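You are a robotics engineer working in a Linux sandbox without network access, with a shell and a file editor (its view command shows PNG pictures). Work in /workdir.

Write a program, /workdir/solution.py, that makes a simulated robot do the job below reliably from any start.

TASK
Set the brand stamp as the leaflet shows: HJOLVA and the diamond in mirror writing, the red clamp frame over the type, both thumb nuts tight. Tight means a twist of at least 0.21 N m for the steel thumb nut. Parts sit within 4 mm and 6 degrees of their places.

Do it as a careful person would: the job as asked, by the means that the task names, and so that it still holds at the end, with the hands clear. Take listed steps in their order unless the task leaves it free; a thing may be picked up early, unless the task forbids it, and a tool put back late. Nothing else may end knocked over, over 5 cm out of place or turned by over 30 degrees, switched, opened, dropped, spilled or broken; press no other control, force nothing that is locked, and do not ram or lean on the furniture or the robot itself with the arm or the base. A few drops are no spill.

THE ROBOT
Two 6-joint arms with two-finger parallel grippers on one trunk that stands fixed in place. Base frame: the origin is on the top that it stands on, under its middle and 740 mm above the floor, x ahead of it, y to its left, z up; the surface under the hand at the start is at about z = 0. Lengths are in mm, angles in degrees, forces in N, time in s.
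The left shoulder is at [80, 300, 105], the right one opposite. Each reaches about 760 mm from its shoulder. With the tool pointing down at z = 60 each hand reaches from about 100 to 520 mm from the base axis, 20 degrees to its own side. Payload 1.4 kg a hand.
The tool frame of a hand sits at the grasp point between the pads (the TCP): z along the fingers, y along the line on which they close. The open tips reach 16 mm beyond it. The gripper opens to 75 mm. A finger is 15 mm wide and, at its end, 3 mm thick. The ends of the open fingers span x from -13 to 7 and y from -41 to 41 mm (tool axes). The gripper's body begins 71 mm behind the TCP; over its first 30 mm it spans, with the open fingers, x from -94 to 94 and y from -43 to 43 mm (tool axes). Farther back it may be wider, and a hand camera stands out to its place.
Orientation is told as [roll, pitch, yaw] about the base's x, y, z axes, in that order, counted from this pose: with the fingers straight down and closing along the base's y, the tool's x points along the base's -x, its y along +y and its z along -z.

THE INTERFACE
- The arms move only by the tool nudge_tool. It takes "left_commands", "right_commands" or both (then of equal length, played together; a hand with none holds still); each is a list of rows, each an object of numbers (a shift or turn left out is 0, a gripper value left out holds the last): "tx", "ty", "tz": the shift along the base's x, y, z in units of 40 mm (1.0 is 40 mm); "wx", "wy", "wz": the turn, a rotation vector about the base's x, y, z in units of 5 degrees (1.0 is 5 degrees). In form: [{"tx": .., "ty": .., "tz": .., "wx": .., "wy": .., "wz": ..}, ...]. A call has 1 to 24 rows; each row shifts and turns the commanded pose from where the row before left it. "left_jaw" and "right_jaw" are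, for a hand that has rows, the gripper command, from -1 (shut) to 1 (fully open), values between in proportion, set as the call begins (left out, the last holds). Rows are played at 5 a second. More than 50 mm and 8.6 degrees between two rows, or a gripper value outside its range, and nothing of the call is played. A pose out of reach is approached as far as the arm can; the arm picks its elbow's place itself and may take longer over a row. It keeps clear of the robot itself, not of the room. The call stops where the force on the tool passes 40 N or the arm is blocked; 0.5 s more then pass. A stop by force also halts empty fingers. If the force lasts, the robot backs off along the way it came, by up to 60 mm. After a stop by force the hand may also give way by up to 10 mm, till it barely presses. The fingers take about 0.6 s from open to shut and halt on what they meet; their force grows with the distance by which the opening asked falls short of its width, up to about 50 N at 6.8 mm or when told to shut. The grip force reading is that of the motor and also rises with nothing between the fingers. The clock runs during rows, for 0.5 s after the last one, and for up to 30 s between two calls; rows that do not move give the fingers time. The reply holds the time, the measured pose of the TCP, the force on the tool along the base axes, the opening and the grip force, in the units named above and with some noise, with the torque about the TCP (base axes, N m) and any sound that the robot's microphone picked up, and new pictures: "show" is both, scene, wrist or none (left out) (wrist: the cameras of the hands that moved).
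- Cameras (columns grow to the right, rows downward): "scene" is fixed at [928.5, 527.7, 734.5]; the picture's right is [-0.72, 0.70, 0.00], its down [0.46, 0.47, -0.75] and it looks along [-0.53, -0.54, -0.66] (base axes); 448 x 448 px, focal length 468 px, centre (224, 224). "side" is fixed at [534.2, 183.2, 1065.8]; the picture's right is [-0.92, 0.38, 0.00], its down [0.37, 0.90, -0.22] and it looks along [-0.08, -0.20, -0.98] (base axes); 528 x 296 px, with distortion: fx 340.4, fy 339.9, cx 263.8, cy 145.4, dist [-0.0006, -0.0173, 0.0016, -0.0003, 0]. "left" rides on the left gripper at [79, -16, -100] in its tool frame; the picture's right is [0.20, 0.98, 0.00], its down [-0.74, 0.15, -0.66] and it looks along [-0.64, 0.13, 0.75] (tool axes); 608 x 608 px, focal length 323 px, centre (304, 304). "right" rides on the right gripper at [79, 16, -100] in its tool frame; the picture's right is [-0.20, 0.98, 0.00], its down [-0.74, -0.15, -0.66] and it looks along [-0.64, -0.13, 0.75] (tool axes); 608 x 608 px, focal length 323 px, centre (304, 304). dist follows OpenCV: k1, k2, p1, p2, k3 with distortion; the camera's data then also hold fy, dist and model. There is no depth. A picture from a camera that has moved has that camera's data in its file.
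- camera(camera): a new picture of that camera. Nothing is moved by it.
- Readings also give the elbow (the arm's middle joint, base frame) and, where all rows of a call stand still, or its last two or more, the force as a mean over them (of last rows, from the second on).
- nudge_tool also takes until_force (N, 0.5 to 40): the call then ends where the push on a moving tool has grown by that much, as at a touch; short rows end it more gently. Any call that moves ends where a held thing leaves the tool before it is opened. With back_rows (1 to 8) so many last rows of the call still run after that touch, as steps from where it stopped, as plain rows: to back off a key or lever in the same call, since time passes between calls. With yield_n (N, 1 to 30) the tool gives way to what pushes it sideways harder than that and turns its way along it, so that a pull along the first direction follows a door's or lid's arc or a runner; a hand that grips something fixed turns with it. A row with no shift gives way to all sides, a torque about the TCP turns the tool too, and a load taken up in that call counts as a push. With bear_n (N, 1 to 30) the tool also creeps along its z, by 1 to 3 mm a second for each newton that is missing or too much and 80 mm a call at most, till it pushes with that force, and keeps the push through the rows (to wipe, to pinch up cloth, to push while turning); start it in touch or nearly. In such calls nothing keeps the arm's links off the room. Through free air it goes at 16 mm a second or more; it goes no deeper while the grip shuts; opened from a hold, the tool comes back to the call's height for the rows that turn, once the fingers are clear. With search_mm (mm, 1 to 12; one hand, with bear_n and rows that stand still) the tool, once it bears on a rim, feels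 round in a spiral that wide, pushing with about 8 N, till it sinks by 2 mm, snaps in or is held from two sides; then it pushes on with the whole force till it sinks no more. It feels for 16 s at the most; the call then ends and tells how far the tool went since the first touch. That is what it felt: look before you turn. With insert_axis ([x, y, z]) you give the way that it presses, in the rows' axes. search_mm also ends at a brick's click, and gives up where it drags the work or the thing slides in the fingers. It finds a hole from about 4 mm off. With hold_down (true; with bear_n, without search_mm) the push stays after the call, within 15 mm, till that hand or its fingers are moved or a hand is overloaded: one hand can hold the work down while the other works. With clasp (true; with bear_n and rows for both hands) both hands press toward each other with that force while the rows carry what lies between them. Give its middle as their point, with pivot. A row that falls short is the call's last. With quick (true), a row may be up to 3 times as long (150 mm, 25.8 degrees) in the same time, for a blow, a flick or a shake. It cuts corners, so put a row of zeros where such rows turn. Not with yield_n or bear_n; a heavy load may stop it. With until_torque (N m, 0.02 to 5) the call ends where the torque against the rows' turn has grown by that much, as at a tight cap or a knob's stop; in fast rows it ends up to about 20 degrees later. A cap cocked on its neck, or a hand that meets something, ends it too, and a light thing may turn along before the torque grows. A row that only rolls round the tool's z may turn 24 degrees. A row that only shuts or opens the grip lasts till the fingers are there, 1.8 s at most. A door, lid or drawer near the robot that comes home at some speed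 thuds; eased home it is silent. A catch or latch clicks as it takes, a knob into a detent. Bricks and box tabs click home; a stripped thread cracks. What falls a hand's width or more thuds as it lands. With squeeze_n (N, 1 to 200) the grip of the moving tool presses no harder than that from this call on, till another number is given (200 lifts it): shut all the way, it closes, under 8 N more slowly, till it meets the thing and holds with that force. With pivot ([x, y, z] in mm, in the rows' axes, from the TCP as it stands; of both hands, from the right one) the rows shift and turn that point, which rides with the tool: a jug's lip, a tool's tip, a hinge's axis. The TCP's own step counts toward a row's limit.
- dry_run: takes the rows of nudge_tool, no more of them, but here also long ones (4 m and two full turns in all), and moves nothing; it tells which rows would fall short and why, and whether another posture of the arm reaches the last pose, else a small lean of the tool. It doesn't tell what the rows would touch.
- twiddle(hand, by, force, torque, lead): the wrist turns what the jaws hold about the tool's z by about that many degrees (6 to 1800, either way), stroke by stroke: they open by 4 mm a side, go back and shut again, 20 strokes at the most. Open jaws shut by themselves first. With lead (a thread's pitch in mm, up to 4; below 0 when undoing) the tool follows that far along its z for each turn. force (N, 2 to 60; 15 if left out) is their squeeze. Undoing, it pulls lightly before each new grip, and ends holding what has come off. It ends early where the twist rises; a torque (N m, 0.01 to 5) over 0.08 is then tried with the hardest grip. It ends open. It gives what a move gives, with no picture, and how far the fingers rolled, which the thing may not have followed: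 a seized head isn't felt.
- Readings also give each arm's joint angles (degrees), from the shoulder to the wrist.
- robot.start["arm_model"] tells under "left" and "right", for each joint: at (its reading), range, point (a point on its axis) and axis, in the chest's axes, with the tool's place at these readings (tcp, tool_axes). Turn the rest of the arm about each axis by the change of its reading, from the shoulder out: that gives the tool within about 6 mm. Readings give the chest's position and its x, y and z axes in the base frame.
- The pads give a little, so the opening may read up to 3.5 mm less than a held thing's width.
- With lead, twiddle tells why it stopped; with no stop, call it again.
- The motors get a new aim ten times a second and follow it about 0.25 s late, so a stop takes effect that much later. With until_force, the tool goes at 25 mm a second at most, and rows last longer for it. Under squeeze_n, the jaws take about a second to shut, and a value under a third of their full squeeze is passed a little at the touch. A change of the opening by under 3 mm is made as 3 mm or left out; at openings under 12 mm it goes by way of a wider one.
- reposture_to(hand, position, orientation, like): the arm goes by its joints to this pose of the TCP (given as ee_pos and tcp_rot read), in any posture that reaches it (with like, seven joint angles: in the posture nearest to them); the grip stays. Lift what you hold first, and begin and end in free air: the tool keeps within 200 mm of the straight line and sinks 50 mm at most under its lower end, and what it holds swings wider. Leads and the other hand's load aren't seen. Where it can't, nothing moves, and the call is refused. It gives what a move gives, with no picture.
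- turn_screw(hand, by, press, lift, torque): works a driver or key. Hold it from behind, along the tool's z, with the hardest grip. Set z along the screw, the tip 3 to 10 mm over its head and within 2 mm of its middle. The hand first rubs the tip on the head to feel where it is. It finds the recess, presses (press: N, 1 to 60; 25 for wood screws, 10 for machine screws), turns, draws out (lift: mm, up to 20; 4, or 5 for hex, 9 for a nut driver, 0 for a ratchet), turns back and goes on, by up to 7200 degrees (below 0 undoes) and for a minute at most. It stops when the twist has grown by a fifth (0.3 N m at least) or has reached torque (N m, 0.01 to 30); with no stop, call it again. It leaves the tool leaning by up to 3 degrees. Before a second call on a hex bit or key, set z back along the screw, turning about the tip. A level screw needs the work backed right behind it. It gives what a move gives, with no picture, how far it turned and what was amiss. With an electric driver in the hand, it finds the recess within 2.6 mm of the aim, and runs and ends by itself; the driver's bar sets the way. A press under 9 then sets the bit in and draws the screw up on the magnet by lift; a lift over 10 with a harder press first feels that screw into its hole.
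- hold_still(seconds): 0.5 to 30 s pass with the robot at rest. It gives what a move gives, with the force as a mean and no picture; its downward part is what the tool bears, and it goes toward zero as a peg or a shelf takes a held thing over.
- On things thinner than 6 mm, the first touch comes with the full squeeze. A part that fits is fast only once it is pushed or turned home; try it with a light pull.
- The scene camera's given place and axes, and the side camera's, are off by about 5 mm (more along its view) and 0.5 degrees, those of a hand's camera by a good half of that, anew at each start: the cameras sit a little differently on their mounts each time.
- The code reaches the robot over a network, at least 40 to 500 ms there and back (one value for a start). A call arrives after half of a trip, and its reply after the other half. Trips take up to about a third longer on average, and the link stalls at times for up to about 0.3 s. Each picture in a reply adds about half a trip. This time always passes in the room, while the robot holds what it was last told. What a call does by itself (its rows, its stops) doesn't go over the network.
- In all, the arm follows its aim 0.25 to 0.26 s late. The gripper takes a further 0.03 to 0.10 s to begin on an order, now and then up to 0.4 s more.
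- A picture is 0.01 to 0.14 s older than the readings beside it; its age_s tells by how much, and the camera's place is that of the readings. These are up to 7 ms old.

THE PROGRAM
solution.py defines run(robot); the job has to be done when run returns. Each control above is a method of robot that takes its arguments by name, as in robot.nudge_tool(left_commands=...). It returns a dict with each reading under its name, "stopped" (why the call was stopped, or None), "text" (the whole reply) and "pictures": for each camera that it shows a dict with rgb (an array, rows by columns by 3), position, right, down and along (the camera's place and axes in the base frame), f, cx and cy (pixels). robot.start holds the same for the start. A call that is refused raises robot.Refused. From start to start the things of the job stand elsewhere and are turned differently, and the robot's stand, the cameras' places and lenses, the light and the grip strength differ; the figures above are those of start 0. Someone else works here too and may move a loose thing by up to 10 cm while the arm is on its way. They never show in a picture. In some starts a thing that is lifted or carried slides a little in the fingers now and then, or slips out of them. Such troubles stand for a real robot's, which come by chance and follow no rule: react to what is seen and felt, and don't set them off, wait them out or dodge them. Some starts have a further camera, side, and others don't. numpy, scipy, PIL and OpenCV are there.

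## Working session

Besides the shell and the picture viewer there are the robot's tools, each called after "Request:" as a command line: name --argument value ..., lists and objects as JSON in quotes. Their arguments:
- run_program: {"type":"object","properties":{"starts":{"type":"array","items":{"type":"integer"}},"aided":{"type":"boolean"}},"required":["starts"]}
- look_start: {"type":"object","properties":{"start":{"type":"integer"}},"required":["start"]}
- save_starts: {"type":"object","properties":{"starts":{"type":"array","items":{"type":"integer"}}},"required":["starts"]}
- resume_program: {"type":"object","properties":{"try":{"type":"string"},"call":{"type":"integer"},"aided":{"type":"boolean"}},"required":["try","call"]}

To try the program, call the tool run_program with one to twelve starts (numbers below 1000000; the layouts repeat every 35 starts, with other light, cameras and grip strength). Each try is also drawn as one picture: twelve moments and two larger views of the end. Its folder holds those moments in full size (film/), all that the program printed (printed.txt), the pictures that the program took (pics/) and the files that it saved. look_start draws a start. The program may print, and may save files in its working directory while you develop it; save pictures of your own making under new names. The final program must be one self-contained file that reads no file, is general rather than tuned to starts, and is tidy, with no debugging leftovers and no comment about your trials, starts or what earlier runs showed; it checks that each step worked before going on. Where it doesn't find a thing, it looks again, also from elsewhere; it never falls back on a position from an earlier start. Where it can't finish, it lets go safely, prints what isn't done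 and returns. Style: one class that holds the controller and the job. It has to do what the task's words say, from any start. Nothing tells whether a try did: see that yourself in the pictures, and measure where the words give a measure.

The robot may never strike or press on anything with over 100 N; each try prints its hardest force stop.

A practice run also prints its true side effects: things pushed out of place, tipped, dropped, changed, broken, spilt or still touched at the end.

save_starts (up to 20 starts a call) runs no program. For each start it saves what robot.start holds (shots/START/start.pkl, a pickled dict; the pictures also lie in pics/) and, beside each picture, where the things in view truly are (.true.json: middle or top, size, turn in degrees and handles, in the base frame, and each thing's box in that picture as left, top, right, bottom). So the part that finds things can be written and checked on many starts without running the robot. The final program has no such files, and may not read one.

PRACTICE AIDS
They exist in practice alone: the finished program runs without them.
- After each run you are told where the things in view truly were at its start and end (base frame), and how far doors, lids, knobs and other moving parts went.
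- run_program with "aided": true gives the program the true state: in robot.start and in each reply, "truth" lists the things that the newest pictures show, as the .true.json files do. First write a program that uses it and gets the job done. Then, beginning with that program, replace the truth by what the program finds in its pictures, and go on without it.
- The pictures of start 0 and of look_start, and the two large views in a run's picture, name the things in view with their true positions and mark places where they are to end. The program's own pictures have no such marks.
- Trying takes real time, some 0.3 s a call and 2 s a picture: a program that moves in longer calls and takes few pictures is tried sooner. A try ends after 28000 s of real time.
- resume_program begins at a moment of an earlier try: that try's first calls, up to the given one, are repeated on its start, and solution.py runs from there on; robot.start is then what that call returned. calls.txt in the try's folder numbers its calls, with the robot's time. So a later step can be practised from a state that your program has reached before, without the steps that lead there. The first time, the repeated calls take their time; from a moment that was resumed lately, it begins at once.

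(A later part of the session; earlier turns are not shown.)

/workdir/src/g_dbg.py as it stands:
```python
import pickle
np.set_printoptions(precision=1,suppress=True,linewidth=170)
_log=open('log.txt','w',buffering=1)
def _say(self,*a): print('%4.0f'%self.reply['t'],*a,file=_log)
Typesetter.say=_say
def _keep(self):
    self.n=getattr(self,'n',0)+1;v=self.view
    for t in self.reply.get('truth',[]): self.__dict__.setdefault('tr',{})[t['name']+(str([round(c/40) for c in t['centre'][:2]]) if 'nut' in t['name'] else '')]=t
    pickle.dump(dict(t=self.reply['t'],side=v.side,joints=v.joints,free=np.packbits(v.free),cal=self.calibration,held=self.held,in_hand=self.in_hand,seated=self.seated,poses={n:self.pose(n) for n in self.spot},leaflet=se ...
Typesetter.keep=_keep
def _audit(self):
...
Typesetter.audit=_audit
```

```bash
cd /workdir && ls && wc -l src/* && cat build.py && cat src/a_math.py src/b_arm.py
```

```text
all.pkl
base.py
build.py
cams.pkl
chasefits.pkl
crop.py
data.py
e1.py
e2.py
e3.py
e4.py
e5.py
e6.py
e7.py
e8.py
fit.py
hand.pkl
jbase.py
kin.py
lib.py
m.py
mont.py
pics
prep.py
prep2.py
runs
shots
solution.py
src
start0
t1.py
t10.py
t11.py
t12.py
t13.py
t14.py
t15.py
t16.py
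t16b.py
t2.py
t20.py
t21.py
t22.py
t23.py
t24.py
t25.py
t26.py
t3.py
t4.py
t5.py
t6.py
t7.py
t8.py
t9.py
tab.py
v
vis.py
x1.py
   74 src/a_math.py
   87 src/b_arm.py
  239 src/c_shapes.py
  254 src/d_find.py
  179 src/e_room.py
  840 src/f_job.py
   15 src/g_dbg.py
 1688 total
import glob,sys,re
src=''.join(open(f).read() for f in sorted(glob.glob('/workdir/src/[a-f]_*.py')))
if 'final' in sys.argv: src=''.join(l for l in src.splitlines(True) if not l.rstrip().endswith('#dbg'))
else: src+='\n'+open('/workdir/src/g_dbg.py').read()
for f in sys.argv[1:]:
    if f.endswith('.py'): src+='\n'+open(f).read()
open('/workdir/solution.py','w').write(src);compile(src,'s','exec');print(len(src.splitlines()),'lines')
from collections import namedtuple

import cv2
import numpy as np
from scipy.spatial.transform import Rotation


# ---------------------------------------------------------------- poses (4 x 4, mm and degrees)
def norm(v):
    return np.linalg.norm(v, axis=-1)


def unit(v):
    return v / np.maximum(norm(v), 1e-9)[..., None]


def pose_of(rotation, position):
    rotation, position = np.asarray(rotation, float), np.asarray(position, float)
    pose = np.zeros(np.broadcast_shapes(rotation.shape[:-2], position.shape[:-1]) + (4, 4))
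    pose[..., :3, :3], pose[..., :3, 3], pose[..., 3, 3] = rotation, position, 1
    return pose


def shift(x=0., y=0., z=0.):
    return pose_of(np.eye(3), np.stack(np.broadcast_arrays(x, y, z), -1))


def turn(axis, degrees):
    """A turn about the x (0), y (1) or z (2) axis."""
    angle = np.radians(np.asarray(degrees, float))
    pose, j, k = np.zeros(angle.shape + (4, 4)), (axis + 1) % 3, (axis + 2) % 3
    pose[..., axis, axis] = pose[..., 3, 3] = 1
    pose[..., j, j] = pose[..., k, k] = np.cos(angle)
    pose[..., k, j], pose[..., j, k] = np.sin(angle), -np.sin(angle)
    return pose


def planar(x, y, yaw):
    return shift(x, y) @ turn(2, yaw)


def yaw_of(pose):
    return np.degrees(np.arctan2(pose[..., 1, 0], pose[..., 0, 0]))


def inv(pose):
    back = np.swapaxes(pose[..., :3, :3], -1, -2)
    return pose_of(back, -(back @ pose[..., :3, 3:])[..., 0])


def app(pose, points):
    place = pose[..., None, :3, 3] if pose.ndim > 2 else pose[:3, 3]
    return np.asarray(points, float) @ np.swapaxes(pose[..., :3, :3], -1, -2) + place


def twist(step):
    """The pose of a shift and a rotation vector."""
    step = np.asarray(step, float)
    return pose_of(Rotation.from_rotvec(step[..., 3:], degrees=True).as_matrix(), step[..., :3])


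def untwist(pose):
    return np.concatenate([pose[..., :3, 3], Rotation.from_matrix(pose[..., :3, :3]).as_rotvec(degrees=True)], -1)


def between(a, b, count):
    """Evenly spaced poses on the straight way from a to b, without a."""
    return a @ twist(np.linspace(0, 1, count + 1)[1:, None] * untwist(inv(a) @ b))


def grid(*axes):
    return np.stack(np.meshgrid(*axes, indexing="ij"), -1).reshape(-1, len(axes)).astype(float)


# ---------------------------------------------------------------- the arms
SIDE = {"left": 1, "right": -1}
DOWN = turn(1, 180)
TOOL = shift(166.4, 0, -44) @ turn(1, 90)
MOUNT = {"left": twist([78.8, -16.2, -99.8, -34.357, -27.962, 74.714]),
         "right": twist([78.8, 16.2, -99.8, -29.513, -36.254, 96.824])}
LOW, HIGH = np.array([-115., -35, 4, -88, -88, -118]), np.array([115., 112, 160, 88, 88, 118])
AXES = 2, 1, 1, 1, 2, 0
LINK_MASS = 1.24, .85, .46, .35, .6
LINK_CENTRE = (0, 0, 132), (120, 0, 50), (55, 0, 25), (0, 0, 0), (70, 0, -10)
STIFFNESS = np.radians([80, 80, 80, 10, 10, 10])          # N m a degree
FRICTION = np.array([.36, .3, 1.1, .82, .87, .73])        # degrees by which a joint trails its aim
FRICTION_BY_LOAD = np.array([0, .12, 0, 0, 0, 0])
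DROOP = np.array([0, .025, .03, .2, 1, 0])                # degrees a N m that the readings show
BEND = np.array([0, .04, .04, .42, 1.22, .19])            # degrees a N m that they do not show
PLAY = np.array([.18, .06, .02, .04, .06, .08])

# An arm's calibration: joint zeros (6), shift (3) and tilt (2) of its foot, shift (3) and turn (3) of its camera.
CALIBRATION = np.array([0, .35, 0, 0, 0, 0, 0, 0, 0, 0, -.9, 0, 0, 0, 0, 0, 0])
CALIBRATION_SD = np.array([.5, .5, .4, 2, 1.5, 3.5, 12, 12, 6, .35, .4, 2.2, 2.2, 3.5, .2, .2, .2])


def links(side, q):
    q = np.asarray(q, float)
    frames = [shift(60, 300 * SIDE[side], 105) @ turn(2, q[..., 0])]
    for j, offset in enumerate([(20, 0, 0), (0, 0, 264), (245, 0, 60), (74, 0, 0), (0, 0, 0)], 1):
        frames.append(frames[-1] @ shift(*offset) @ turn(AXES[j], q[..., j] - 90 * (j == 2)))
    return frames


def forward(side, q):
    return links(side, q)[-1] @ TOOL


def inverse(side, pose):
    """Joint angles for a tool pose as the motors read it; NaN out of reach."""
    wrist = pose @ inv(TOOL)
    x, y, z = np.moveaxis(wrist[..., :3, 3] - [60, 300 * SIDE[side], 105], -1, 0)
    q0 = np.degrees(np.arctan2(y, x))
    m = turn(2, -q0) @ wrist
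    pitch = np.arctan2(-m[..., 2, 0], m[..., 0, 0])
    out, up = np.hypot(x, y) - 20 - 74 * np.cos(pitch), z + 74 * np.sin(pitch)
    d, upper, fore = np.hypot(out, up), 264, np.hypot(245, 60)
    with np.errstate(invalid="ignore"):
        q1 = np.degrees(np.arctan2(out, up) - np.arccos((d * d + upper ** 2 - fore ** 2) / (2 * d * upper)))
        q2 = np.degrees(np.arccos((d * d - upper ** 2 - fore ** 2) / (2 * upper * fore)) + np.arctan2(60, 245))
    return np.stack([q0, q1, q2, np.degrees(pitch) - q1 - q2 + 90, np.degrees(np.arcsin(np.clip(m[..., 1, 0], -1, 1))),
                     np.degrees(np.arctan2(-m[..., 1, 2], m[..., 1, 1]))], -1)


def leeway(q):
    """Degrees left to the nearest joint limit or to the stretched elbow."""
    room = np.minimum(np.minimum(q - LOW, HIGH - q).min(-1), (q[..., 2] - 22) / 2)
    return np.nan_to_num(room, nan=-99)


def torques(frames, point, force, joints=6):
    """What a force at a point does to the first joints, in N m."""
    return np.stack([(np.cross(point - f[..., :3, 3], force) * f[..., :3, AXES[j]]).sum(-1) / 1000 * (j < joints)
                     for j, f in enumerate(frames)], -1)


def own_weight(side, q):
    frames = links(side, q)
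    return sum(torques(frames, (frames[k] @ shift(*centre))[..., :3, 3], [0, 0, -9.81 * mass], k + 1)
               for k, (mass, centre) in enumerate(zip(LINK_MASS, LINK_CENTRE), 1))


def aim_for_force(side, q, force):
    """How far the aim has to lie beyond the joints for the tool to push with this force."""
    frames = links(side, q)
    return torques(frames, (frames[-1] @ TOOL)[..., :3, 3], force) / STIFFNESS


def foot_error(side, calibration):
    foot = shift(60, 300 * SIDE[side])
    return foot @ twist(np.r_[calibration[6:11], 0]) @ inv(foot)


def true_tool(side, q, calibration):
    return foot_error(side, calibration) @ forward(side, q + calibration[:6])


def true_mount(side, calibration):
    return MOUNT[side] @ twist(calibration[11:])
```

```bash
cd /workdir && cat src/c_shapes.py src/d_find.py
```

```text
# ---------------------------------------------------------------- the parts
TABLE, DARK, YELLOW, BRASS, RED, STEEL, INK = range(7)
COLOUR = np.array([[140, 140, 140], [42, 46, 58], [191, 161, 45], [160, 135, 75],
                   [130, 12, 10], [100, 105, 125], [23, 22, 45]], float)
WIDTH = {"diamond": 18, "A": 29, "V": 26, "L": 22, "O": 28, "J": 20, "H": 25}      # in the leaflet's order
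EITHER_WAY_ROUND = "diamond", "O", "H", "frame"
NUTS = "nut 1", "nut 2"
FOOT, FACE, GLYPH_TOP = 17, 34.5, 36                     # a type: half its foot's length, and its heights
POCKET_END, POCKET_SIDE, FLOOR, RIM = 85.3, 17.3, 10, 18
STUD, STUD_TOP, THREAD_START, NUT_HOME, PITCH = 120, 39, 34.5, 27, 1.25

Shape = namedtuple("Shape", "boxes cylinders ink lines middle half")


def arc(x, y, a, b, start, end, count):
    return [(x + a * np.cos(t), y + b * np.sin(t)) for t in np.radians(np.linspace(start, end, count))]


def mirrored(half):
    return half + [(-x, y) for x, y in half[::-1] if x]


def shape_of(boxes=(), cylinders=(), glyph=()):
    """A part made of boxes (x0, x1, y0, y1, z0, z1, material), upright cylinders and a raised glyph."""
    lines, ink = [], None
    for x0, x1, y0, y1, z0, z1, _ in boxes:
        lines += [[(x0, y, z), (x1, y, z)] for y in (y0, y1) for z in (z0, z1)]
        lines += [[(x, y0, z), (x, y1, z)] for x in (x0, x1) for z in (z0, z1)]
        lines += [[(x, y, z0), (x, y, z1)] for x in (x0, x1) for y in (y0, y1)]
    for x, y, r, z0, z1, _ in cylinders:
        ring = arc(x, y, r, r, 0, 360, 17 if r < 8 else 41)
        lines += [[(*a, z), (*b, z)] for a, b in zip(ring, ring[1:]) for z in ([z1] if z1 - z0 < 1 else [z0, z1])]
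    if glyph:
        lines += [[(*a, z), (*b, z)] for loop in glyph for a, b in zip(loop, loop[1:] + loop[:1]) for z in (FACE, GLYPH_TOP)]
        ink = np.zeros((641, 641), np.uint8)
        cv2.fillPoly(ink, [np.round(np.array(loop) * 320 + 5120).astype(np.int32) for loop in glyph], 1, shift=4)
    lines = np.array(lines, float)
    low, high = lines.min((0, 1)), lines.max((0, 1))
    return Shape(np.array(boxes, float), np.array(cylinders, float), ink, lines, (low + high) / 2, (high - low) / 2)


GLYPH = {
    "diamond": [mirrored([(0, 9.7), (7.1, 0), (0, -9.7)])],
    "A": [mirrored([(3.4, 10.7), (12.8, -10.7), (6.6, -10.7), (4.9, -7)]), mirrored([(0, 4.4), (3.1, -2.8)])],
    "V": [mirrored([(0, -3.9), (5.3, 10.65), (11.2, 10.65), (3.2, -10.65)])],
    "L": [[(3.2, 10.6), (9.1, 10.6), (9.1, -10.6), (-9.1, -10.6), (-9.1, -6.2), (3.2, -6.2)]],
    "O": [arc(0, 0, 12.25, 10.7, 0, 342, 20), arc(0, 0, 6.1, 6.5, 0, 336, 15)],
    "J": [[(-2.1, 10.55), (-8.3, 10.55)] + arc(-.15, -4.35, 8.15, 6.45, 180, 360, 9) + arc(.1, -4.35, 2.15, 1.9, 360, 180, 5)],
    "H": [mirrored([(4.9, 2.35), (4.9, 10.7), (10.75, 10.7), (10.75, -10.7), (4.9, -10.7), (4.9, -2.35)])],
}
SHAPE = {name: shape_of([(-w / 2, w / 2, -FOOT, FOOT, 0, 7.8, BRASS), (-w / 2, w / 2, -13, 13, 7.8, FACE, BRASS)],
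                        glyph=GLYPH[name]) for name, w in WIDTH.items()}
SHAPE["chase"] = shape_of(
    [(-142, 142, POCKET_SIDE, 37.5, 0, RIM, DARK), (-142, 142, -37.5, -POCKET_SIDE, 0, RIM, DARK),
     (-142, -POCKET_END, -POCKET_SIDE, POCKET_SIDE, 0, RIM, DARK), (POCKET_END, 142, -POCKET_SIDE, POCKET_SIDE, 0, RIM, DARK),
     (-POCKET_END, POCKET_END, -POCKET_SIDE, POCKET_SIDE, 0, FLOOR, DARK), (-110.3, 110.3, -38.5, -30.6, 4.8, 18.3, YELLOW)],
    [(x, 0, 3.9, RIM, STUD_TOP - .4, STEEL) for x in (-STUD, STUD)])
SHAPE["frame"] = shape_of(
    [(-136, 136, 13.6, 27, 0, 9, RED), (-136, 136, -27, -13.6, 0, 9, RED),
     (-136, -86, -13.6, 13.6, 0, 9, RED), (86, 136, -13.6, 13.6, 0, 9, RED)],
    [(x, 0, 4.6, 9, 9.02, DARK) for x in (-STUD, STUD)])
SHAPE.update(dict.fromkeys(NUTS, shape_of(cylinders=[(0, 0, 14, 0, 12, STEEL), (0, 0, 4.4, 12, 12.02, INK)])))


def hit(shape, eye, rays):
    """Depth, material and face where each ray first meets a shape."""
    rays = np.where(np.abs(rays) < 1e-9, 1e-9, rays)
    hits = []
    for box in shape.boxes:
        a, b = (box[0:6:2] - eye) / rays, (box[1:6:2] - eye) / rays
        enter = np.minimum(a, b)
        hits.append((enter.max(1), enter.max(1) < np.maximum(a, b).min(1), box[6], enter.argmax(1)))
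    for x, y, r, z0, z1, material in shape.cylinders:
        off = eye[:2] - [x, y]
        a, b = (rays[:, :2] ** 2).sum(1), rays[:, :2] @ off
        root = np.sqrt(np.maximum(b * b - a * (off @ off - r * r), 0))
        caps = (np.array([[z0], [z1]]) - eye[2]) / rays[:, 2]
        t = np.maximum((-b - root) / a, caps.min(0))
        hits.append((t, t < np.minimum((root - b) / a, caps.max(0)), material, np.where(t > caps.min(0), 3, 2)))
    for z in () if shape.ink is None else (FACE + .01, GLYPH_TOP):
        t = (z - eye[2]) / rays[:, 2]
        x, y = np.clip(np.round((eye[:2] + t[:, None] * rays[:, :2]) * 20 + 320), 0, 640).astype(int).T
        hits.append((t, shape.ink[y, x] > 0, INK, np.full(len(rays), 2)))
    depth = np.array([np.where(met & (t > 0), t, np.inf) for t, met, _, _ in hits])
    first, every = depth.argmin(0), np.arange(len(rays))
    return depth[first, every], np.array([h[2] for h in hits], int)[first], np.array([h[3] for h in hits])[first, every]


def edge_points(shape, eye, step):
    """Points and directions along all edges, spaced by the angle `step` as seen from `eye`."""
    lines = [shape.lines]
    for x, y, r, z0, z1, _ in shape.cylinders:
        toward = np.arctan2(eye[1] - y, eye[0] - x)
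        spread = np.arccos(r / max(r, np.hypot(eye[1] - y, eye[0] - x)))
        lines += [[[(x + r * np.cos(a), y + r * np.sin(a), z) for z in (z0, z1)]]
                  for a in (toward - spread, toward + spread) if z1 - z0 >= 1]
    lines = np.concatenate(lines)
    along = lines[:, 1] - lines[:, 0]
    count = np.clip(norm(along) / (step * norm(lines.mean(1) - eye)), 1, 70).astype(int)
    i = np.repeat(np.arange(len(lines)), count)
    t = (np.arange(len(i)) - (np.cumsum(count) - count)[i] + .5) / count[i]
    return lines[i, 0] + t[:, None] * along[i], unit(along)[i]


# ---------------------------------------------------------------- fitting a part's edges to a wrist picture
FOCAL, CENTRE, SIZE = 322.7, 303.5, 608
View = namedtuple("View", "side joints image free")
Fit = namedtuple("Fit", "pose info quality count")


def contrast_table():
    """For each pair of materials, the colour direction in which their common edge shows."""
    step = COLOUR[None] - COLOUR[:, None]
    for m in (YELLOW, BRASS, RED):
        step[TABLE, m] -= step[TABLE, m].mean()
        step[m, TABLE] = -step[TABLE, m]
    return unit(step)


CONTRAST = contrast_table()
TINT_BOOST = np.float32(2.4 * np.eye(3) - .63)           # weighs tint more than brightness


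def project(points):
    return points[..., :2] / np.maximum(points[..., 2:], 1e-3) * FOCAL + CENTRE


def rays_of(pixels):
    return np.concatenate([(pixels - CENTRE) / FOCAL, np.ones_like(pixels[..., :1], float)], -1)


def lookup(image, pixels):
    """The picture's values at a table of pixel positions; zero outside it."""
    return cv2.remap(image, np.clip(pixels, -9, 2 * SIZE).astype(np.float32), None, cv2.INTER_LINEAR)


def inside(mask, pixels):
    x, y = np.moveaxis(np.clip(np.round(pixels), 0, SIZE - 1).astype(int), -1, 0)
    return mask[y, x] & (np.abs(pixels - CENTRE) < CENTRE - 4).all(-1)


def cast(scene, pixels):
    """What each pixel would show of a scene of (shape, pose in the camera) pairs."""
    rays = rays_of(pixels)
    depth, material, face = np.full(len(rays), 1e5), np.full(len(rays), TABLE), np.full(len(rays), -1)
    for shape, pose in scene:
        near = np.nonzero(norm(np.cross(rays, app(pose, shape.middle))) < norm(shape.half) * norm(rays))[0]
        if len(near):
            back = inv(pose)
            t, m, f = hit(shape, back[:3, 3], rays[near] @ back[:3, :3].T)
            first = t < depth[near]
            depth[near[first]], material[near[first]], face[near[first]] = t[first], m[first], f[first]
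    return depth, material, face


def visible_edges(view, shape, pose, others):
    """Edge points in view: their places on the part, normals in the picture and materials on both sides."""
    points, along = edge_points(shape, inv(pose)[:3, 3], 4 / FOCAL)
    seen = app(pose, points)
    pixels = project(seen)
    tangent = project(app(pose, points + .1 * along)) - pixels
    ok = (seen[:, 2] > 25) & inside(view.free, pixels) & (norm(tangent) * seen[:, 2] > .02 * FOCAL)
    points, seen, pixels, normal = points[ok], seen[ok], pixels[ok], unit(tangent[ok])[:, ::-1] * [-1, 1]
    probes = np.vstack([pixels + k * normal for k in (-2.5, -.3, .3, 2.5)])
    z, m, f = (a.reshape(4, -1) for a in cast([(shape, pose), *others], probes))
    ok = (np.abs(np.minimum(z[1], z[2]) - seen[:, 2]) < 1.5) & (m[0] == m[1]) & (m[2] == m[3])
    ok &= (m[1] != m[2]) | ((f[0] == f[1]) & (f[2] == f[3]) & ((f[1] != f[2]) | (np.abs(z[1] - z[2]) > 3)))
    return points[ok], normal[ok], m[1][ok], m[2][ok]


def edge_profiles(image, pixels, normal, a, b, reach):
    """How strongly the expected edge shows at each offset across it. Soft edges, as of shadows, count little."""
    offsets = np.arange(-reach - 3, reach + 3.01, .5)
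    line = np.clip(pixels[:, None] + offsets[:, None] * normal[:, None], 1.5, SIZE - 2.5)
    colours = sum(lookup(image, line + k * normal[:, None, ::-1] * [1, -1]) for k in (-1.3, 0, 1.3)) / 3
    slope = colours[:, 4:] - colours[:, :-4]
    slope = slope[:, 4:-4] - (slope[:, :-8] + slope[:, 8:]) * np.where((a == BRASS) | (b == BRASS), 0, .36)[:, None, None]
    signed = np.maximum((slope * CONTRAST[a, b][:, None]).sum(-1), 0)
    either_way = ((a == STEEL) | (b == STEEL) | (np.minimum(a, b) == TABLE) & (a + b == DARK))[:, None]
    return offsets[6:-6], np.where(either_way, norm(slope @ TINT_BOOST), np.where((a == b)[:, None], norm(slope), signed))


def nearest_peaks(offsets, profile, expected, width):
    peak = np.zeros_like(profile)
    peak[:, 1:-1] = profile[:, 1:-1] * ((profile[:, 1:-1] >= profile[:, :-2]) & (profile[:, 1:-1] > profile[:, 2:]))
    j = np.clip((peak * np.exp(-.5 * ((offsets - expected[:, None]) / width) ** 2)).argmax(1), 1, len(offsets) - 2)
    i = np.arange(len(j))
    left, top, right = profile[i, j - 1], profile[i, j], profile[i, j + 1]
    return offsets[j] + np.clip(.25 * (left - right) / np.minimum(left - 2 * top + right, -1e-6), -.5, .5), peak[i, j]


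def fit_edges(view, shape, pose, spread, others=(), reaches=(8, 4, 2.5)):
    """Moves a part's pose in the camera, by about `spread` at most, until its edges lie on the picture's."""
    start, prior = pose, np.diag(1 / np.square(spread, dtype=float))
    for reach in reaches:
        points, normal, a, b = visible_edges(view, shape, pose, others)
        trust = np.where((a == b) & (a != STEEL), .2, 1)
        trust *= np.where((points[:, 2] < .1) & (np.minimum(a, b) == TABLE) & np.isin(a + b, (DARK, STEEL, RED)), .15, 1)
        if (trust == 1).sum() < 10:
            return None
        first = project(app(pose, points))
        offsets, profile = edge_profiles(view.image, first, normal, a, b, reach + 1)
        for k in (1, .7, .5, .35):
            seen = app(pose, points)
            now = ((project(seen) - first) * normal).sum(1)
            found, strength = nearest_peaks(offsets, profile, now, reach * k)
            miss = found - now
            weights = trust * strength ** 2 / (strength ** 2 + 200) / (1 + (miss / (.35 * reach * k + .4)) ** 2)
            slope = np.c_[normal, -(normal * seen[:, :2]).sum(1) / seen[:, 2]] * (FOCAL / seen[:, 2:]) @ pose[:3, :3]
            jacobian = np.c_[slope, np.radians(np.cross(points, slope))]
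            info = (jacobian.T * weights) @ jacobian
            pull = jacobian.T @ (weights * miss) - prior @ untwist(inv(start) @ pose)
            pose = pose @ twist(np.linalg.solve(info + prior, pull))
    good = ((np.abs(miss) < 1.3) & (strength > 9))[trust == 1]
    return Fit(pose, info, good.sum() / max(len(good), 1), len(good))


def best_fit(view, shape, poses, spread, others=(), reaches=(8, 5, 3, 2.5)):
    """The best fit from several starting poses."""
    best = None
    for pose in poses:
        fit = fit_edges(view, shape, pose, spread, others, reaches)
        if fit and (best is None or fit.quality > best.quality):
            best = fit
        if best and best.quality > .86:
            break
    return best


def fit_weight(fit, shape):
    """The matrix that turns a fit's error, as a twist of the part, into standard deviations."""
    eye = inv(fit.pose)[:3, 3] - shape.middle
    pixel = norm(eye) / FOCAL
    spread = .5 * np.linalg.inv(fit.info / (1 + fit.count / 60) + 1e-4 * np.eye(6))
    spread[:3, :3] += np.outer(eye, eye) * (.15 * pixel / min(norm(shape.half), 60)) ** 2
    spread += np.diag(np.square([.25 + .3 * pixel] * 3 + [.12] * 3))
    return np.linalg.cholesky(np.linalg.inv(spread)).T


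# ---------------------------------------------------------------- finding things in a wrist picture
FINGER_OUTLINE = np.array([(7, 0, 16), (-6, 0, 16), (7, 3, 16), (-6, 3, 16), (7, 9, -12), (-30, 9, -12), (8, 25, -58),
                           (8, 1, -58), (-56, 1, -36), (-94, 1, -56), (-94, 25, -58), (8, 16, -36)], float)
PIXELS = grid(*[np.arange(SIZE)] * 2).reshape(SIZE, SIZE, 2)[..., ::-1]
RAYS = rays_of(PIXELS).astype(np.float32)


def disc(radius):
    return cv2.getStructuringElement(cv2.MORPH_ELLIPSE, (2 * radius + 1,) * 2)


def beside_hand(mount, opening):
    """The pixels that the hand does not cover."""
    finger = FINGER_OUTLINE + [0, opening / 2, 0]
    body = grid((-94, 8), (-max(43, opening / 2 + 25), max(43, opening / 2 + 25)), (-62, -95))
    cover = np.zeros((SIZE, SIZE), np.uint8)
    for points in (finger, finger * [1, -1, 1], body):
        cv2.fillConvexPoly(cover, cv2.convexHull(project(app(inv(mount), points)).round().astype(np.int32)), 1)
    return np.maximum.accumulate(cover * (PIXELS[..., 1] > 430), 0) + cv2.dilate(cover, disc(7)) == 0


def beside_balls(camera, balls):
    cover = np.zeros((SIZE, SIZE), np.uint8)
    for (x, y, z), radius in zip(app(inv(camera), balls[:, :3]), balls[:, 3] + 8):
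        if z > 1.5 * radius:
            size = FOCAL * radius / z * (1 + (x * x + y * y) / (2 * z * z))
            cv2.circle(cover, tuple(project(np.array([x, y, z])).astype(int).tolist()), int(min(size, SIZE)), 1, -1)
    return cover == 0


def beside_leaflet(camera, leaflet):
    eye = inv(leaflet) @ camera
    rays = RAYS @ eye[:3, :3].T.astype(np.float32)
    normal = np.array([0, -np.cos(np.radians(LEAFLET_LEAN)), np.sin(np.radians(LEAFLET_LEAN))])
    t = normal @ ([0, -LEAFLET_FRONT, 0] - eye[:3, 3]) / (rays @ normal + 1e-9)
    x, z = (eye[k, 3] + t * rays[..., k] for k in (0, 2))
    return ~((t > 0) & (np.abs(x) < LEAFLET_HALF + 5) & (z > 4) & (z < LEAFLET_TOP + 15))


def on_plane(camera, pixels, z):
    rays = rays_of(pixels) @ camera[:3, :3].T
    return camera[:3, 3] + rays * (z - camera[2, 3]) / np.minimum(rays[..., 2:], -1e-3)


def balanced(rgb, camera, free):
    """The picture with the table's colour turned into the standard grey."""
    spots = on_plane(camera, PIXELS[4::8, 4::8], 0)
    table = free[4::8, 4::8] & (np.abs(spots[..., 0] - 280) < 400) & (np.abs(spots[..., 1]) < 520)
    samples = rgb[4::8, 4::8][table if table.sum() > 150 else free[4::8, 4::8]].astype(float)
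    samples = samples[samples.min(1) >= .75 * np.percentile(samples.min(1), 80)]
    return cv2.GaussianBlur(rgb.astype(np.float32), (0, 0), .6) * (COLOUR[TABLE] / (np.median(samples, 0) + 1)).astype(np.float32)


def tints(image):
    """How warm and how red each pixel is, whatever its brightness, and its brightness."""
    r, g, b = np.moveaxis(image, -1, 0)
    return (r - b) / (r + b + 20), (r - g - .6 * np.maximum(g - b, 0)) / (r + g + 20), (r + g + b) / 3


def ramp(x, low, high):
    return np.clip((x - low) / (high - low), 0, 1)


def evidence(image):
    """From 0 to 1, how much each pixel looks like brass or yellow, like the frame and like the chase."""
    warm, red, light = tints(image)
    red = ramp(red, .12, .22)
    return ramp(warm, .14, .26) * (1 - red), red, np.maximum(ramp(-light, -95, -65), ramp(-warm, .06, .12)) * ramp(-warm, -.1, -.02)


def from_above(view, camera, layers, z, scale, reach):
    """Layers of the picture redrawn on a level plane round the camera, where they are valid, and the corner's place."""
    corner = camera[:2, 3] - reach
    steps = np.arange(0, 2 * reach, scale)
    seen = app(inv(camera), np.stack(np.broadcast_arrays(corner[0] + steps, corner[1] + steps[:, None], z), -1))
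    pixels = project(seen)
    valid = inside(view.free, pixels) & (seen[..., 2] > 25)
    return [lookup(layer, pixels) * valid for layer in layers], valid.astype(np.float32), corner


def peaks(score, least, radius, count):
    y, x = np.nonzero((score >= cv2.dilate(score, disc(radius))) & (score > least))
    return [(x[i], y[i]) for i in np.argsort(-score[y, x])[:count]]


GLYPH_SCALE, GLYPH_HALF, GLYPH_YAWS = 1.25, 15, np.arange(0, 360, 7.5)


def glyph_templates():
    steps = np.arange(-GLYPH_HALF, GLYPH_HALF + 1) * GLYPH_SCALE
    points = (grid(steps, steps)[:, ::-1] @ turn(2, GLYPH_YAWS)[:, :2, :2]).astype(np.float32)
    masks = np.vstack([(np.abs(points) < [w / 2 - .3, 12.7]).all(-1) for w in WIDTH.values()]).astype(np.float32)
    inks = np.vstack([lookup(cv2.GaussianBlur(SHAPE[name].ink.astype(np.float32), (0, 0), 20), points * 20 + 320) for name in WIDTH])
    return unit((np.average(inks, 1, masks)[:, None] - inks) * masks).astype(np.float32), masks


GLYPH_TEMPLATES, GLYPH_MASKS = glyph_templates()


def find_types(view, camera, z=0):
    """Upright types, told apart by their glyphs: (name, pose) pairs, the best first."""
    image = view.image
    (brass, gold), valid, corner = from_above(view, camera, [evidence(image)[0], image[..., 0] + .5 * image[..., 1] - .8 * image[..., 2]],
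                                              z + FACE + .8, GLYPH_SCALE, min(2 * (camera[2, 3] - z - FACE), 400))
    ink = cv2.morphologyEx(brass, cv2.MORPH_CLOSE, disc(6)) - brass
    size, found = 2 * GLYPH_HALF + 1, []
    gold, valid = (np.pad(layer, GLYPH_HALF + 7) for layer in (gold, valid))
    for x, y in peaks(cv2.GaussianBlur(ink, (0, 0), 5), .06, 9, 14):
        patches, shown = (np.lib.stride_tricks.sliding_window_view(layer[y:y + size + 14, x:x + size + 14], (size, size))
                          .reshape(-1, size * size) for layer in (gold, valid))
        count = GLYPH_MASKS.sum(1)
        spread = patches ** 2 @ GLYPH_MASKS.T - (patches @ GLYPH_MASKS.T) ** 2 / count
        match = patches @ GLYPH_TEMPLATES.T / np.sqrt(np.maximum(spread, 150 * count)) * (shown @ GLYPH_MASKS.T > .97 * count)
        match = match.reshape(15, 15, len(WIDTH), -1)
        dy, dx, kind, yaw = np.unravel_index(match.argmax(), match.shape)
        best, second = np.sort(match.max((0, 1, 3)))[:-3:-1]
        if best > .7 and best - second > .06:
            spot = corner + np.array([x + dx - 7, y + dy - 7]) * GLYPH_SCALE
            found.append((best, list(WIDTH)[kind], shift(z=z) @ planar(*spot, GLYPH_YAWS[yaw])))
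    return [entry[1:] for entry in sorted(found, key=lambda entry: -entry[0])]


def bar_template(name, yaw, scale):
    """Where the chase or the frame should and should not show its colours, seen from above."""
    steps = np.arange(-155, 156, scale)
    x, y = np.moveaxis(np.stack(np.meshgrid(steps, steps), -1) @ turn(2, yaw)[:2, :2], -1, 0)
    length, width = SHAPE[name].half[:2]
    body = (np.abs(x) < length) & (np.abs(y) < width)
    ends = ~body & (np.abs(x) < length + 12) & (np.abs(y) < width)
    sides = ~body & (np.abs(x) < length) & (np.abs(y) < width + 8)
    if name == "frame":
        window = (np.abs(x) < 84) & (np.abs(y) < 8)
        return [np.float32(1. * body - 2 * window - 2 * ends - sides)], np.float32(body)
    strip = (np.abs(x) < 110) & (np.abs(y + 35) < 5)
    return [np.float32(1. * (body & ~strip) - ends - .5 * sides), np.float32(4 * strip)], np.float32(body)


def find_bar(view, camera, name):
    """The pose of the chase or the frame, and the share of it that is in view."""
    brass, red, dark = evidence(view.image)
    scale, z = 2.5, 2 * SHAPE[name].half[2] if name == "frame" else RIM
    layers, valid, corner = from_above(view, camera, [red] if name == "frame" else [dark, brass], z, scale, min(2.2 * camera[2, 3], 560))
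    count, labels, stats, _ = cv2.connectedComponentsWithStats(cv2.dilate(np.uint8(layers[-1] > .5), disc(1)))
    best = 0, None, 0
    for k in 1 + np.argsort(-stats[1:, 2:4].max(1))[:3]:
        spots = np.argwhere(labels == k)[:, ::-1]
        middle, sizes, angle = cv2.minAreaRect(spots.astype(np.float32))
        if max(sizes) * scale < 60:
            continue
        angle += 90 * (sizes[1] > sizes[0])
        around = [cv2.getRectSubPix(np.pad(layer, 130), (241, 241), np.round(middle) + 130) for layer in
                  [valid] + [(2 * layer - 1) * valid for layer in layers]]
        for yaw in angle + np.add.outer([0] if name == "frame" else [0, 180], np.arange(-4, 5, 2)).ravel():
            templates, body = bar_template(name, yaw, scale)
            score = sum(cv2.matchTemplate(a, t, cv2.TM_CCORR) for a, t in zip(around[1:], templates)) / sum(np.abs(t).sum() for t in templates)
            _, top, _, (x, y) = cv2.minMaxLoc(score)
            share = (around[0][y:y + len(body), x:x + len(body)] * body).sum() / body.sum()
            if top > max(best[0], .12, .5 * share):
                best = top, planar(*corner + (np.round(middle) + [x, y] - 120 + len(body) // 2) * scale, yaw), share
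    return best[1:]


def find_nuts(view, camera, z=0):
    """Poses of what looks like a disc with a hole, the best first. Steel mirrors the room, so only its edges count."""
    brass, red, _ = evidence(view.image)
    (coloured, *layers), valid, corner = from_above(view, camera, [brass + red, *np.moveaxis(view.image @ TINT_BOOST, -1, 0)],
                                                    z + 12, 1, min(1.8 * camera[2, 3], 400))
    slopes = [cv2.Sobel(layer, -1, 1, 0) + 1j * cv2.Sobel(layer, -1, 0, 1) for layer in layers]
    edges = sum(s * s for s in slopes) / (sum(np.abs(s) ** 2 for s in slopes) + 35 ** 2)
    y, x = np.mgrid[-17:18, -17:18]

    def ring(layer, radius, width, around=1):
        weights = np.exp(-.5 * ((np.hypot(x, y) - radius) / width) ** 2)
        return cv2.filter2D(layer, -1, np.float32(weights * around / weights.sum()))

    def circle(radius, width):
        angle = 2 * np.arctan2(y, x)
        return ring(np.float32(edges.real), radius, width, np.cos(angle)) + ring(np.float32(edges.imag), radius, width, np.sin(angle))

    score = np.minimum(circle(4.4, .8), 1.5 * circle(13.7, 1)) * (ring(valid, 14, 2) > .99) * (ring(coloured, 10, 4) < .25)
    return [shift(*corner + spot, z) for spot in peaks(score, .33, 12, 3)]


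def agreement(view, shape, pose, others=()):
    """How much of a part is in view, and how much of that shows in the part's colours."""
    corners = project(app(pose, shape.middle + shape.half * grid(*[(-1, 1)] * 3)))
    low, high = np.clip(corners.min(0), -SIZE, 2 * SIZE), np.clip(corners.max(0), -SIZE, 2 * SIZE)
    pixels = grid(*np.linspace(low, high, 45).T)
    depth, material, _ = cast([(shape, pose)], pixels)
    part = depth < 1e5
    shown = part & inside(view.free, pixels) & (cast(others, pixels)[0] > depth - 1)
    colours = lookup(view.image, pixels[None])[0]
    brass, red, dark = evidence(colours)
    light = colours.mean(1)
    looks = np.choose(material, [0, dark, brass, brass, red, 1 - brass - red, ramp(-light, -130, -90)])
    return shown.sum() / max(part.sum(), 1), looks[shown].sum() / max(shown.sum(), 1)


# ---------------------------------------------------------------- finding the leaflet
# The darker panels of its print: from and to along its foot, from and to up its slope, and how dark.
PANELS = [(-195, -3, 274, 292, .35), (-193, -103, 181, 203, .7), (-100, 200, 151, 205, .38), (-196, -106, 48, 76, .55),
          (-96, -5, 49, 72, .35), (6, 96, 63, 86, .75), (106, 196, 57, 80, .75)]


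def leaflet_print(step, blur):
    """Points on the leaflet and their brightness."""
    sheet = np.ones((310, 440), np.float32)
    for x0, x1, s0, s1, dark in PANELS:
        sheet[s0:s1, x0 + 220:x1 + 220] -= dark
    spots = grid(np.arange(-203, 204, step), np.arange(12, 292, step * .7))
    x, s = spots.T
    lean = np.radians(LEAFLET_LEAN)
    return (np.c_[x, s * np.sin(lean) - LEAFLET_FRONT, s * np.cos(lean)],
            lookup(cv2.GaussianBlur(sheet, (0, 0), blur), spots[None] + [220, 0])[0])


def leaflet_match(pictures, places, step, blur):
    """For each place (x, y, yaw), how well the print fits pictures given as (rgb, free, camera, focal length)."""
    points, shade = leaflet_print(step, blur)
    total = np.zeros(len(places))
    for rgb, free, camera, focal in pictures:
        light = np.log(rgb.min(-1) + np.float32(25))
        sigma = min(blur * focal / 600, 6)
        light = np.where(free, cv2.GaussianBlur(light * free, (0, 0), sigma) / (cv2.GaussianBlur(np.float32(free), (0, 0), sigma) + 1e-6), 0)
        for i in range(0, len(places), 2000):
            poses = inv(camera) @ planar(*places[i:i + 2000].T)
            seen = app(poses, points).astype(np.float32)
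            pixels = seen[..., :2] / np.maximum(seen[..., 2:], 1) * focal + (len(light) - 1) / 2
            values = cv2.remap(light, np.clip(pixels, -9, 2 * SIZE), None, cv2.INTER_NEAREST)
            eye = inv(poses)[:, :3, 3] - [0, -LEAFLET_FRONT, 0]
            shown = (values > 0) & (unit(eye) @ [0, -.87, .5] > .1)[:, None]
            count = shown.sum(1) + 1e-6
            a, b = ((v - (v * shown).sum(1, keepdims=True) / count[:, None]) * shown for v in (values, shade))
            match = (a * b).sum(1) / np.sqrt(((a * a).sum(1) + .01 * count) * ((b * b).sum(1) + .002 * count + .05))
            total[i:i + 2000] += count / len(points) * (match * np.abs(match) - .08)
    return total


def find_leaflet(pictures, near=None):
    """The leaflet's place (x, y, yaw) and the weight of the evidence for it."""
    if near is None:
        places = grid(np.arange(250, 781, 22), np.arange(-480, 481, 22), np.arange(-180, 180, 7.5))
        facing = -planar(*places.T)[:, :2, 1]
        places = places[(facing * unit([330, 0] - places[:, :2])).sum(1) > .4]
        starts = places[np.argsort(-leaflet_match(pictures, places, 30, 14))[:30]]
    else:
        starts = np.array([near], float)
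    for scale, keep, step, blur in ((1, 6, 20, 9), (.5, 3, 12, 6), (.25, 1, 10, 4), (.12, 1, 10, 4)):
        places = (starts[:, None] + grid(*[np.arange(-2, 3)] * 3) * [8, 8, 2.5] * scale).reshape(-1, 3)
        score = leaflet_match(pictures, places, step, blur)
        starts = places[np.argsort(-score)[:keep]]
    return starts[0], score.max()
```

```bash
cd /workdir && cat src/e_room.py src/g_dbg.py x1.py
```

```text
# ---------------------------------------------------------------- keeping clear of things
POLE, POLE_RADIUS, POLE_FOOT = np.array([-10, 0]), 32, (56, 70)          # the trunk's mast and its foot
LEAFLET_HALF, LEAFLET_FRONT, LEAFLET_TOP, LEAFLET_LEAN = 211, 99, 265, 30

# Balls (x, y, z, radius) that fill the hand and the arm's links.
FINGER = np.array([(x, r, z, r) for z, r, xs in [
    (13.5, 2.5, (-4, 4.5)), (5, 3, (-12, -4, 4)), (-5, 4, (-21, -9, 3)), (-18, 6, (-33, -15, 2)),
    (-34, 9, (-48, -24, 0)), (-55, 14, (-80, -55, -28, -4))] for x in xs])
PALM = np.array([(x, y, -78, 18) for x in (-80, -44, -8) for y in (-29, 0, 29)] + [(-44, 0, z, 35) for z in (-108, -140, -172)]
                + [(15, -4, -118, 15), (48, -10, -118, 15), (87, -17, -110, 26)], float)
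LINK_BALLS = {1: np.array([(0, 0, z, 48.) for z in (70, 135, 200)]),
              2: np.array([(0, 0, 0, 52.), (45, 0, 55, 42), (110, 0, 60, 42), (180, 0, 60, 42)]),
              3: np.array([(0, 0, 0, 45.), (30, 0, 45, 42), (74, 0, 58, 46)])}

Room = namedtuple("Room", "boxes leaflet balls floor")


def placed(pose, balls):
    points = app(pose, balls[:, :3])
    return np.concatenate([points, np.broadcast_to(balls[:, 3:], points.shape[:-1] + (1,))], -1)


def hand_balls(side, opening):
    finger = FINGER + [0, opening / 2, 0, 0]
    return np.vstack([finger, finger * [1, -1, 1, 1], PALM * [1, SIDE[side], 1, 1]])


def part_balls(name):
    """Balls that fill a part, in its own frame."""
    middle, half = SHAPE[name].middle, SHAPE[name].half
    radius = min(half.min(), 8)
    counts = np.ceil((half - radius) / 9).astype(int) + 1
    points = grid(*[np.linspace(m - h + radius, m + h - radius, n) for m, h, n in zip(middle, half, counts)])
    return np.c_[points, np.full(len(points), radius)]


def arm_balls(side, q, calibration, hand):
    foot = foot_error(side, calibration)
    frames = [foot @ f for f in links(side, q + calibration[:6])]
    return np.concatenate([placed(frames[k], balls) for k, balls in LINK_BALLS.items()] + [placed(frames[-1] @ TOOL, hand)], -2)


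def solids(name, pose, margin):
    """The boxes (world to box, half sizes) that a part fills."""
    if name == "chase":
        boxes = [(0, 0, RIM / 2, 142, 38, RIM / 2)] + [(x, 0, STUD_TOP / 2, 4, 4, STUD_TOP / 2) for x in (-STUD, STUD)]
    elif name in WIDTH:
        boxes = [(0, 0, 4, WIDTH[name] / 2, FOOT, 4), (0, 0, 17.5, WIDTH[name] / 2, 13, 17.5)]
    else:
        boxes = [(*SHAPE[name].middle, *SHAPE[name].half)]
    return [(inv(pose @ shift(*box[:3])), np.array(box[3:]) + margin) for box in boxes]


def box_distance(points, half):
    over = np.abs(points) - half
    return norm(np.maximum(over, 0)) + np.minimum(over.max(-1), 0)


def leaflet_distance(leaflet, points):
    """The distance to the leaflet on its stand, or to the wall behind it."""
    x, y, z = np.moveaxis(app(inv(leaflet), points), -1, 0)
    lean = np.radians(LEAFLET_LEAN)
    face = z * np.sin(lean) - (y + LEAFLET_FRONT) * np.cos(lean)
    past = np.maximum(np.maximum(face, z - LEAFLET_TOP), y - LEAFLET_FRONT)
    beside = np.abs(x) - LEAFLET_HALF
    sheet = np.where((past > 0) & (beside > 0), np.hypot(past, beside), np.maximum(past, beside))
    return np.minimum(sheet, LEAFLET_FRONT + 10 - y)


def clearance(balls, room):
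    """The least gap between each set of balls and the room, up to 40 mm."""
    points, radius = balls[..., :3], balls[..., 3]
    mast = norm(points[..., :2] - POLE)
    gap = np.minimum(mast - POLE_RADIUS, np.maximum(mast - POLE_FOOT[0], points[..., 2] - POLE_FOOT[1])) - 10
    gap = np.minimum(gap, points[..., 2] - room.floor + 8 * (radius < 5))
    if room.leaflet is not None:
        gap = np.minimum(gap, leaflet_distance(room.leaflet, points) - 12)
    low = points[..., 2] - radius < 90
    for back, half in room.boxes:
        gap[low] = np.minimum(gap[low], box_distance(app(back, points[low]), half))
    if room.balls is not None:
        square = (points ** 2).sum(-1)[..., None] - 2 * points @ room.balls[:, :3].T + (room.balls[:, :3] ** 2).sum(1)
        gap = np.minimum(gap, (np.sqrt(np.maximum(square, 0)) - room.balls[:, 3]).min(-1) - 25)
    return np.minimum((gap - radius).min(-1), 40)


def path_clearance(side, a, b, calibration, hand, room):
    count = int(np.abs((b - a) * [1, 1, 1, .6, .5, .4]).max() / 1.5) + 2
    return clearance(arm_balls(side, np.linspace(a, b, count), calibration, hand), room).min()


def route(side, start, goal, calibration, hand, room):
    """Joint waypoints of a clear way from start to goal, or None."""
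    needed = min(12, clearance(arm_balls(side, np.array([start, goal]), calibration, hand), room).min() - 1.5)

    def clear(a, b):
        return path_clearance(side, a, b, calibration, hand, room) >= needed

    if clear(start, goal):
        return [goal]
    random = np.random.default_rng(0)
    mix = random.uniform(-.15, 1.15, (600, 6))
    mix[:, 1:4] = mix[:, 1:2]
    vias = start + mix * (goal - start)
    tools = forward(side, vias)
    back = unit(tools[:, :2, 3] - [60, 300 * SIDE[side]]) * -random.uniform(-30, 170, (600, 1))
    vias = inverse(side, shift(*back.T, random.uniform(5, 110, 600)) @ tools @ turn(1, -random.uniform(0, 25, 600)))
    vias = vias[leeway(vias) > 3]
    vias = vias[clearance(arm_balls(side, vias, calibration, hand), room) > 15]
    leaving, arriving = [], []
    for via in vias[np.argsort(norm(vias - start) + norm(vias - goal))[:120]]:
        leaves, arrives = clear(start, via), clear(via, goal)
        if leaves and arrives:
            return [via, goal]
        leaving, arriving = leaving + [via] * int(leaves), arriving + [via] * int(arrives)
    return next(([a, b, goal] for a in leaving[:12] for b in arriving[:12] if clear(a, b)), None)


# ---------------------------------------------------------------- ways to hold a part and to look at the table
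HOVER = 62
LOOKOUT, PARKED = np.array([0, -27, 108, 53, 0, 0.]), np.array([0, -21, 110, 75, 0, 0.])
LEANS = -40, -30, -20, -10, 0, 10, 20, 30, 38, 45, 50

Grip = namedtuple("Grip", "tool width skew cost")        # tables with one row for each way to hold a part


def grip_pose(name, around, lean, offset=0):
    """The tool in a part's frame, its fingertips reaching down to just above the foot."""
    angle = np.radians(lean)
    height = (15 if name in WIDTH else 1.5) + 5 * np.cos(angle) + 7 * np.abs(np.sin(angle))
    return turn(2, around) @ shift(offset, 0, height) @ DOWN @ turn(1, -np.asarray(lean)) @ shift(z=-11)


def grips_of(name):
    """Skewed fingers turn a type square as they shut; that serves where nothing else reaches."""
    if name in WIDTH:
        around, lean, offset, skew = grid((0, 90, 180, 270), LEANS, (-3, 0, 3), (0, -13, 13, -25, 25)).T
        width = np.where(around % 180 == 0, 26, WIDTH[name])
    elif name == "frame":
        around, lean, offset, skew = grid((0, 180), LEANS, (0, -25, 25, -50, 50), (0,)).T
        width = np.full(len(lean), 54)
    else:
        around, lean, offset, skew = grid(np.arange(0, 360, 20), LEANS, (0,), (0,)).T
        width = np.full(len(lean), 28)
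    cost = (lean / 22) ** 2 + np.abs(offset) / 10 + np.abs(skew) / 2
    return Grip(grip_pose(name, around, lean, offset), width, skew, cost)


def above(tool, height=HOVER):
    """The pose from which the fingers come down on a grip."""
    way = [0, 0, 1] - .7 * tool[..., :3, 2] * [1, 1, 0]
    return pose_of(tool[..., :3, :3], tool[..., :3, 3] + height * way)


def overhang(name, tool):
    """How far the fingers stand out over a type's side toward its neighbour."""
    x, _, z, radius = np.moveaxis(placed(tool, FINGER), -1, 0)
    return np.maximum(np.where(z - radius < FACE, radius - x, 0).max(-1) - WIDTH[name] / 2, 0)


def viewpoints(side):
    swing, radius, height, pitch, roll = grid(np.arange(-45, 106, 15), np.arange(160, 530, 72), (145, 215),
                                              (-10, 10, 28, 45), (-70, -35, 0, 35, 70)).T
    q = inverse(side, planar(60, 300 * SIDE[side], -SIDE[side] * swing) @ shift(radius, 0, height) @ turn(1, -pitch) @ turn(2, roll) @ DOWN)
    return q[leeway(q) > 4]


def sight(cameras, points, free):
    """From 0 to 1, how well each camera shows a thing at each point."""
    seen = app(inv(cameras), points)
    distance = norm(seen)
    steep = (cameras[..., 2, 3, None] - points[:, 2]) / distance
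    return inside(free, project(seen)) * (seen[..., 2] > 60) * ramp(steep, .45, .65) * ramp(-distance, -560, -280)


def well_inside(free):
    return cv2.erode(np.uint8(free), disc(22), borderValue=0) > 0


import pickle
np.set_printoptions(precision=1,suppress=True,linewidth=170)
_log=open('log.txt','w',buffering=1)
def _say(self,*a): print('%4.0f'%self.reply['t'],*a,file=_log)
Typesetter.say=_say
def _keep(self):
    self.n=getattr(self,'n',0)+1;v=self.view
    for t in self.reply.get('truth',[]): self.__dict__.setdefault('tr',{})[t['name']+(str([round(c/40) for c in t['centre'][:2]]) if 'nut' in t['name'] else '')]=t
    pickle.dump(dict(t=self.reply['t'],side=v.side,joints=v.joints,free=np.packbits(v.free),cal=self.calibration,held=self.held,in_hand=self.in_hand,seated=self.seated,poses={n:self.pose(n) for n in self.spot},leaflet=self.leaflet,truth=self.reply.get('truth'),width=self.opening(v.side)),open('v%03d.pkl'%self.n,'wb'))
Typesetter.keep=_keep
def _audit(self):
    self.say('MAP',{n:self.spots[i].round(1).tolist() for n,i in self.spot.items()})
    for s in SIDE: self.say('CAL',s,self.calibration[s].round(2).tolist())
    self.say('SD',np.sqrt(np.diag(self.covariance))[:34].round(2).tolist())
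Typesetter.audit=_audit
def run(robot):
    j=Typesetter(robot);j.survey();j.park()
```

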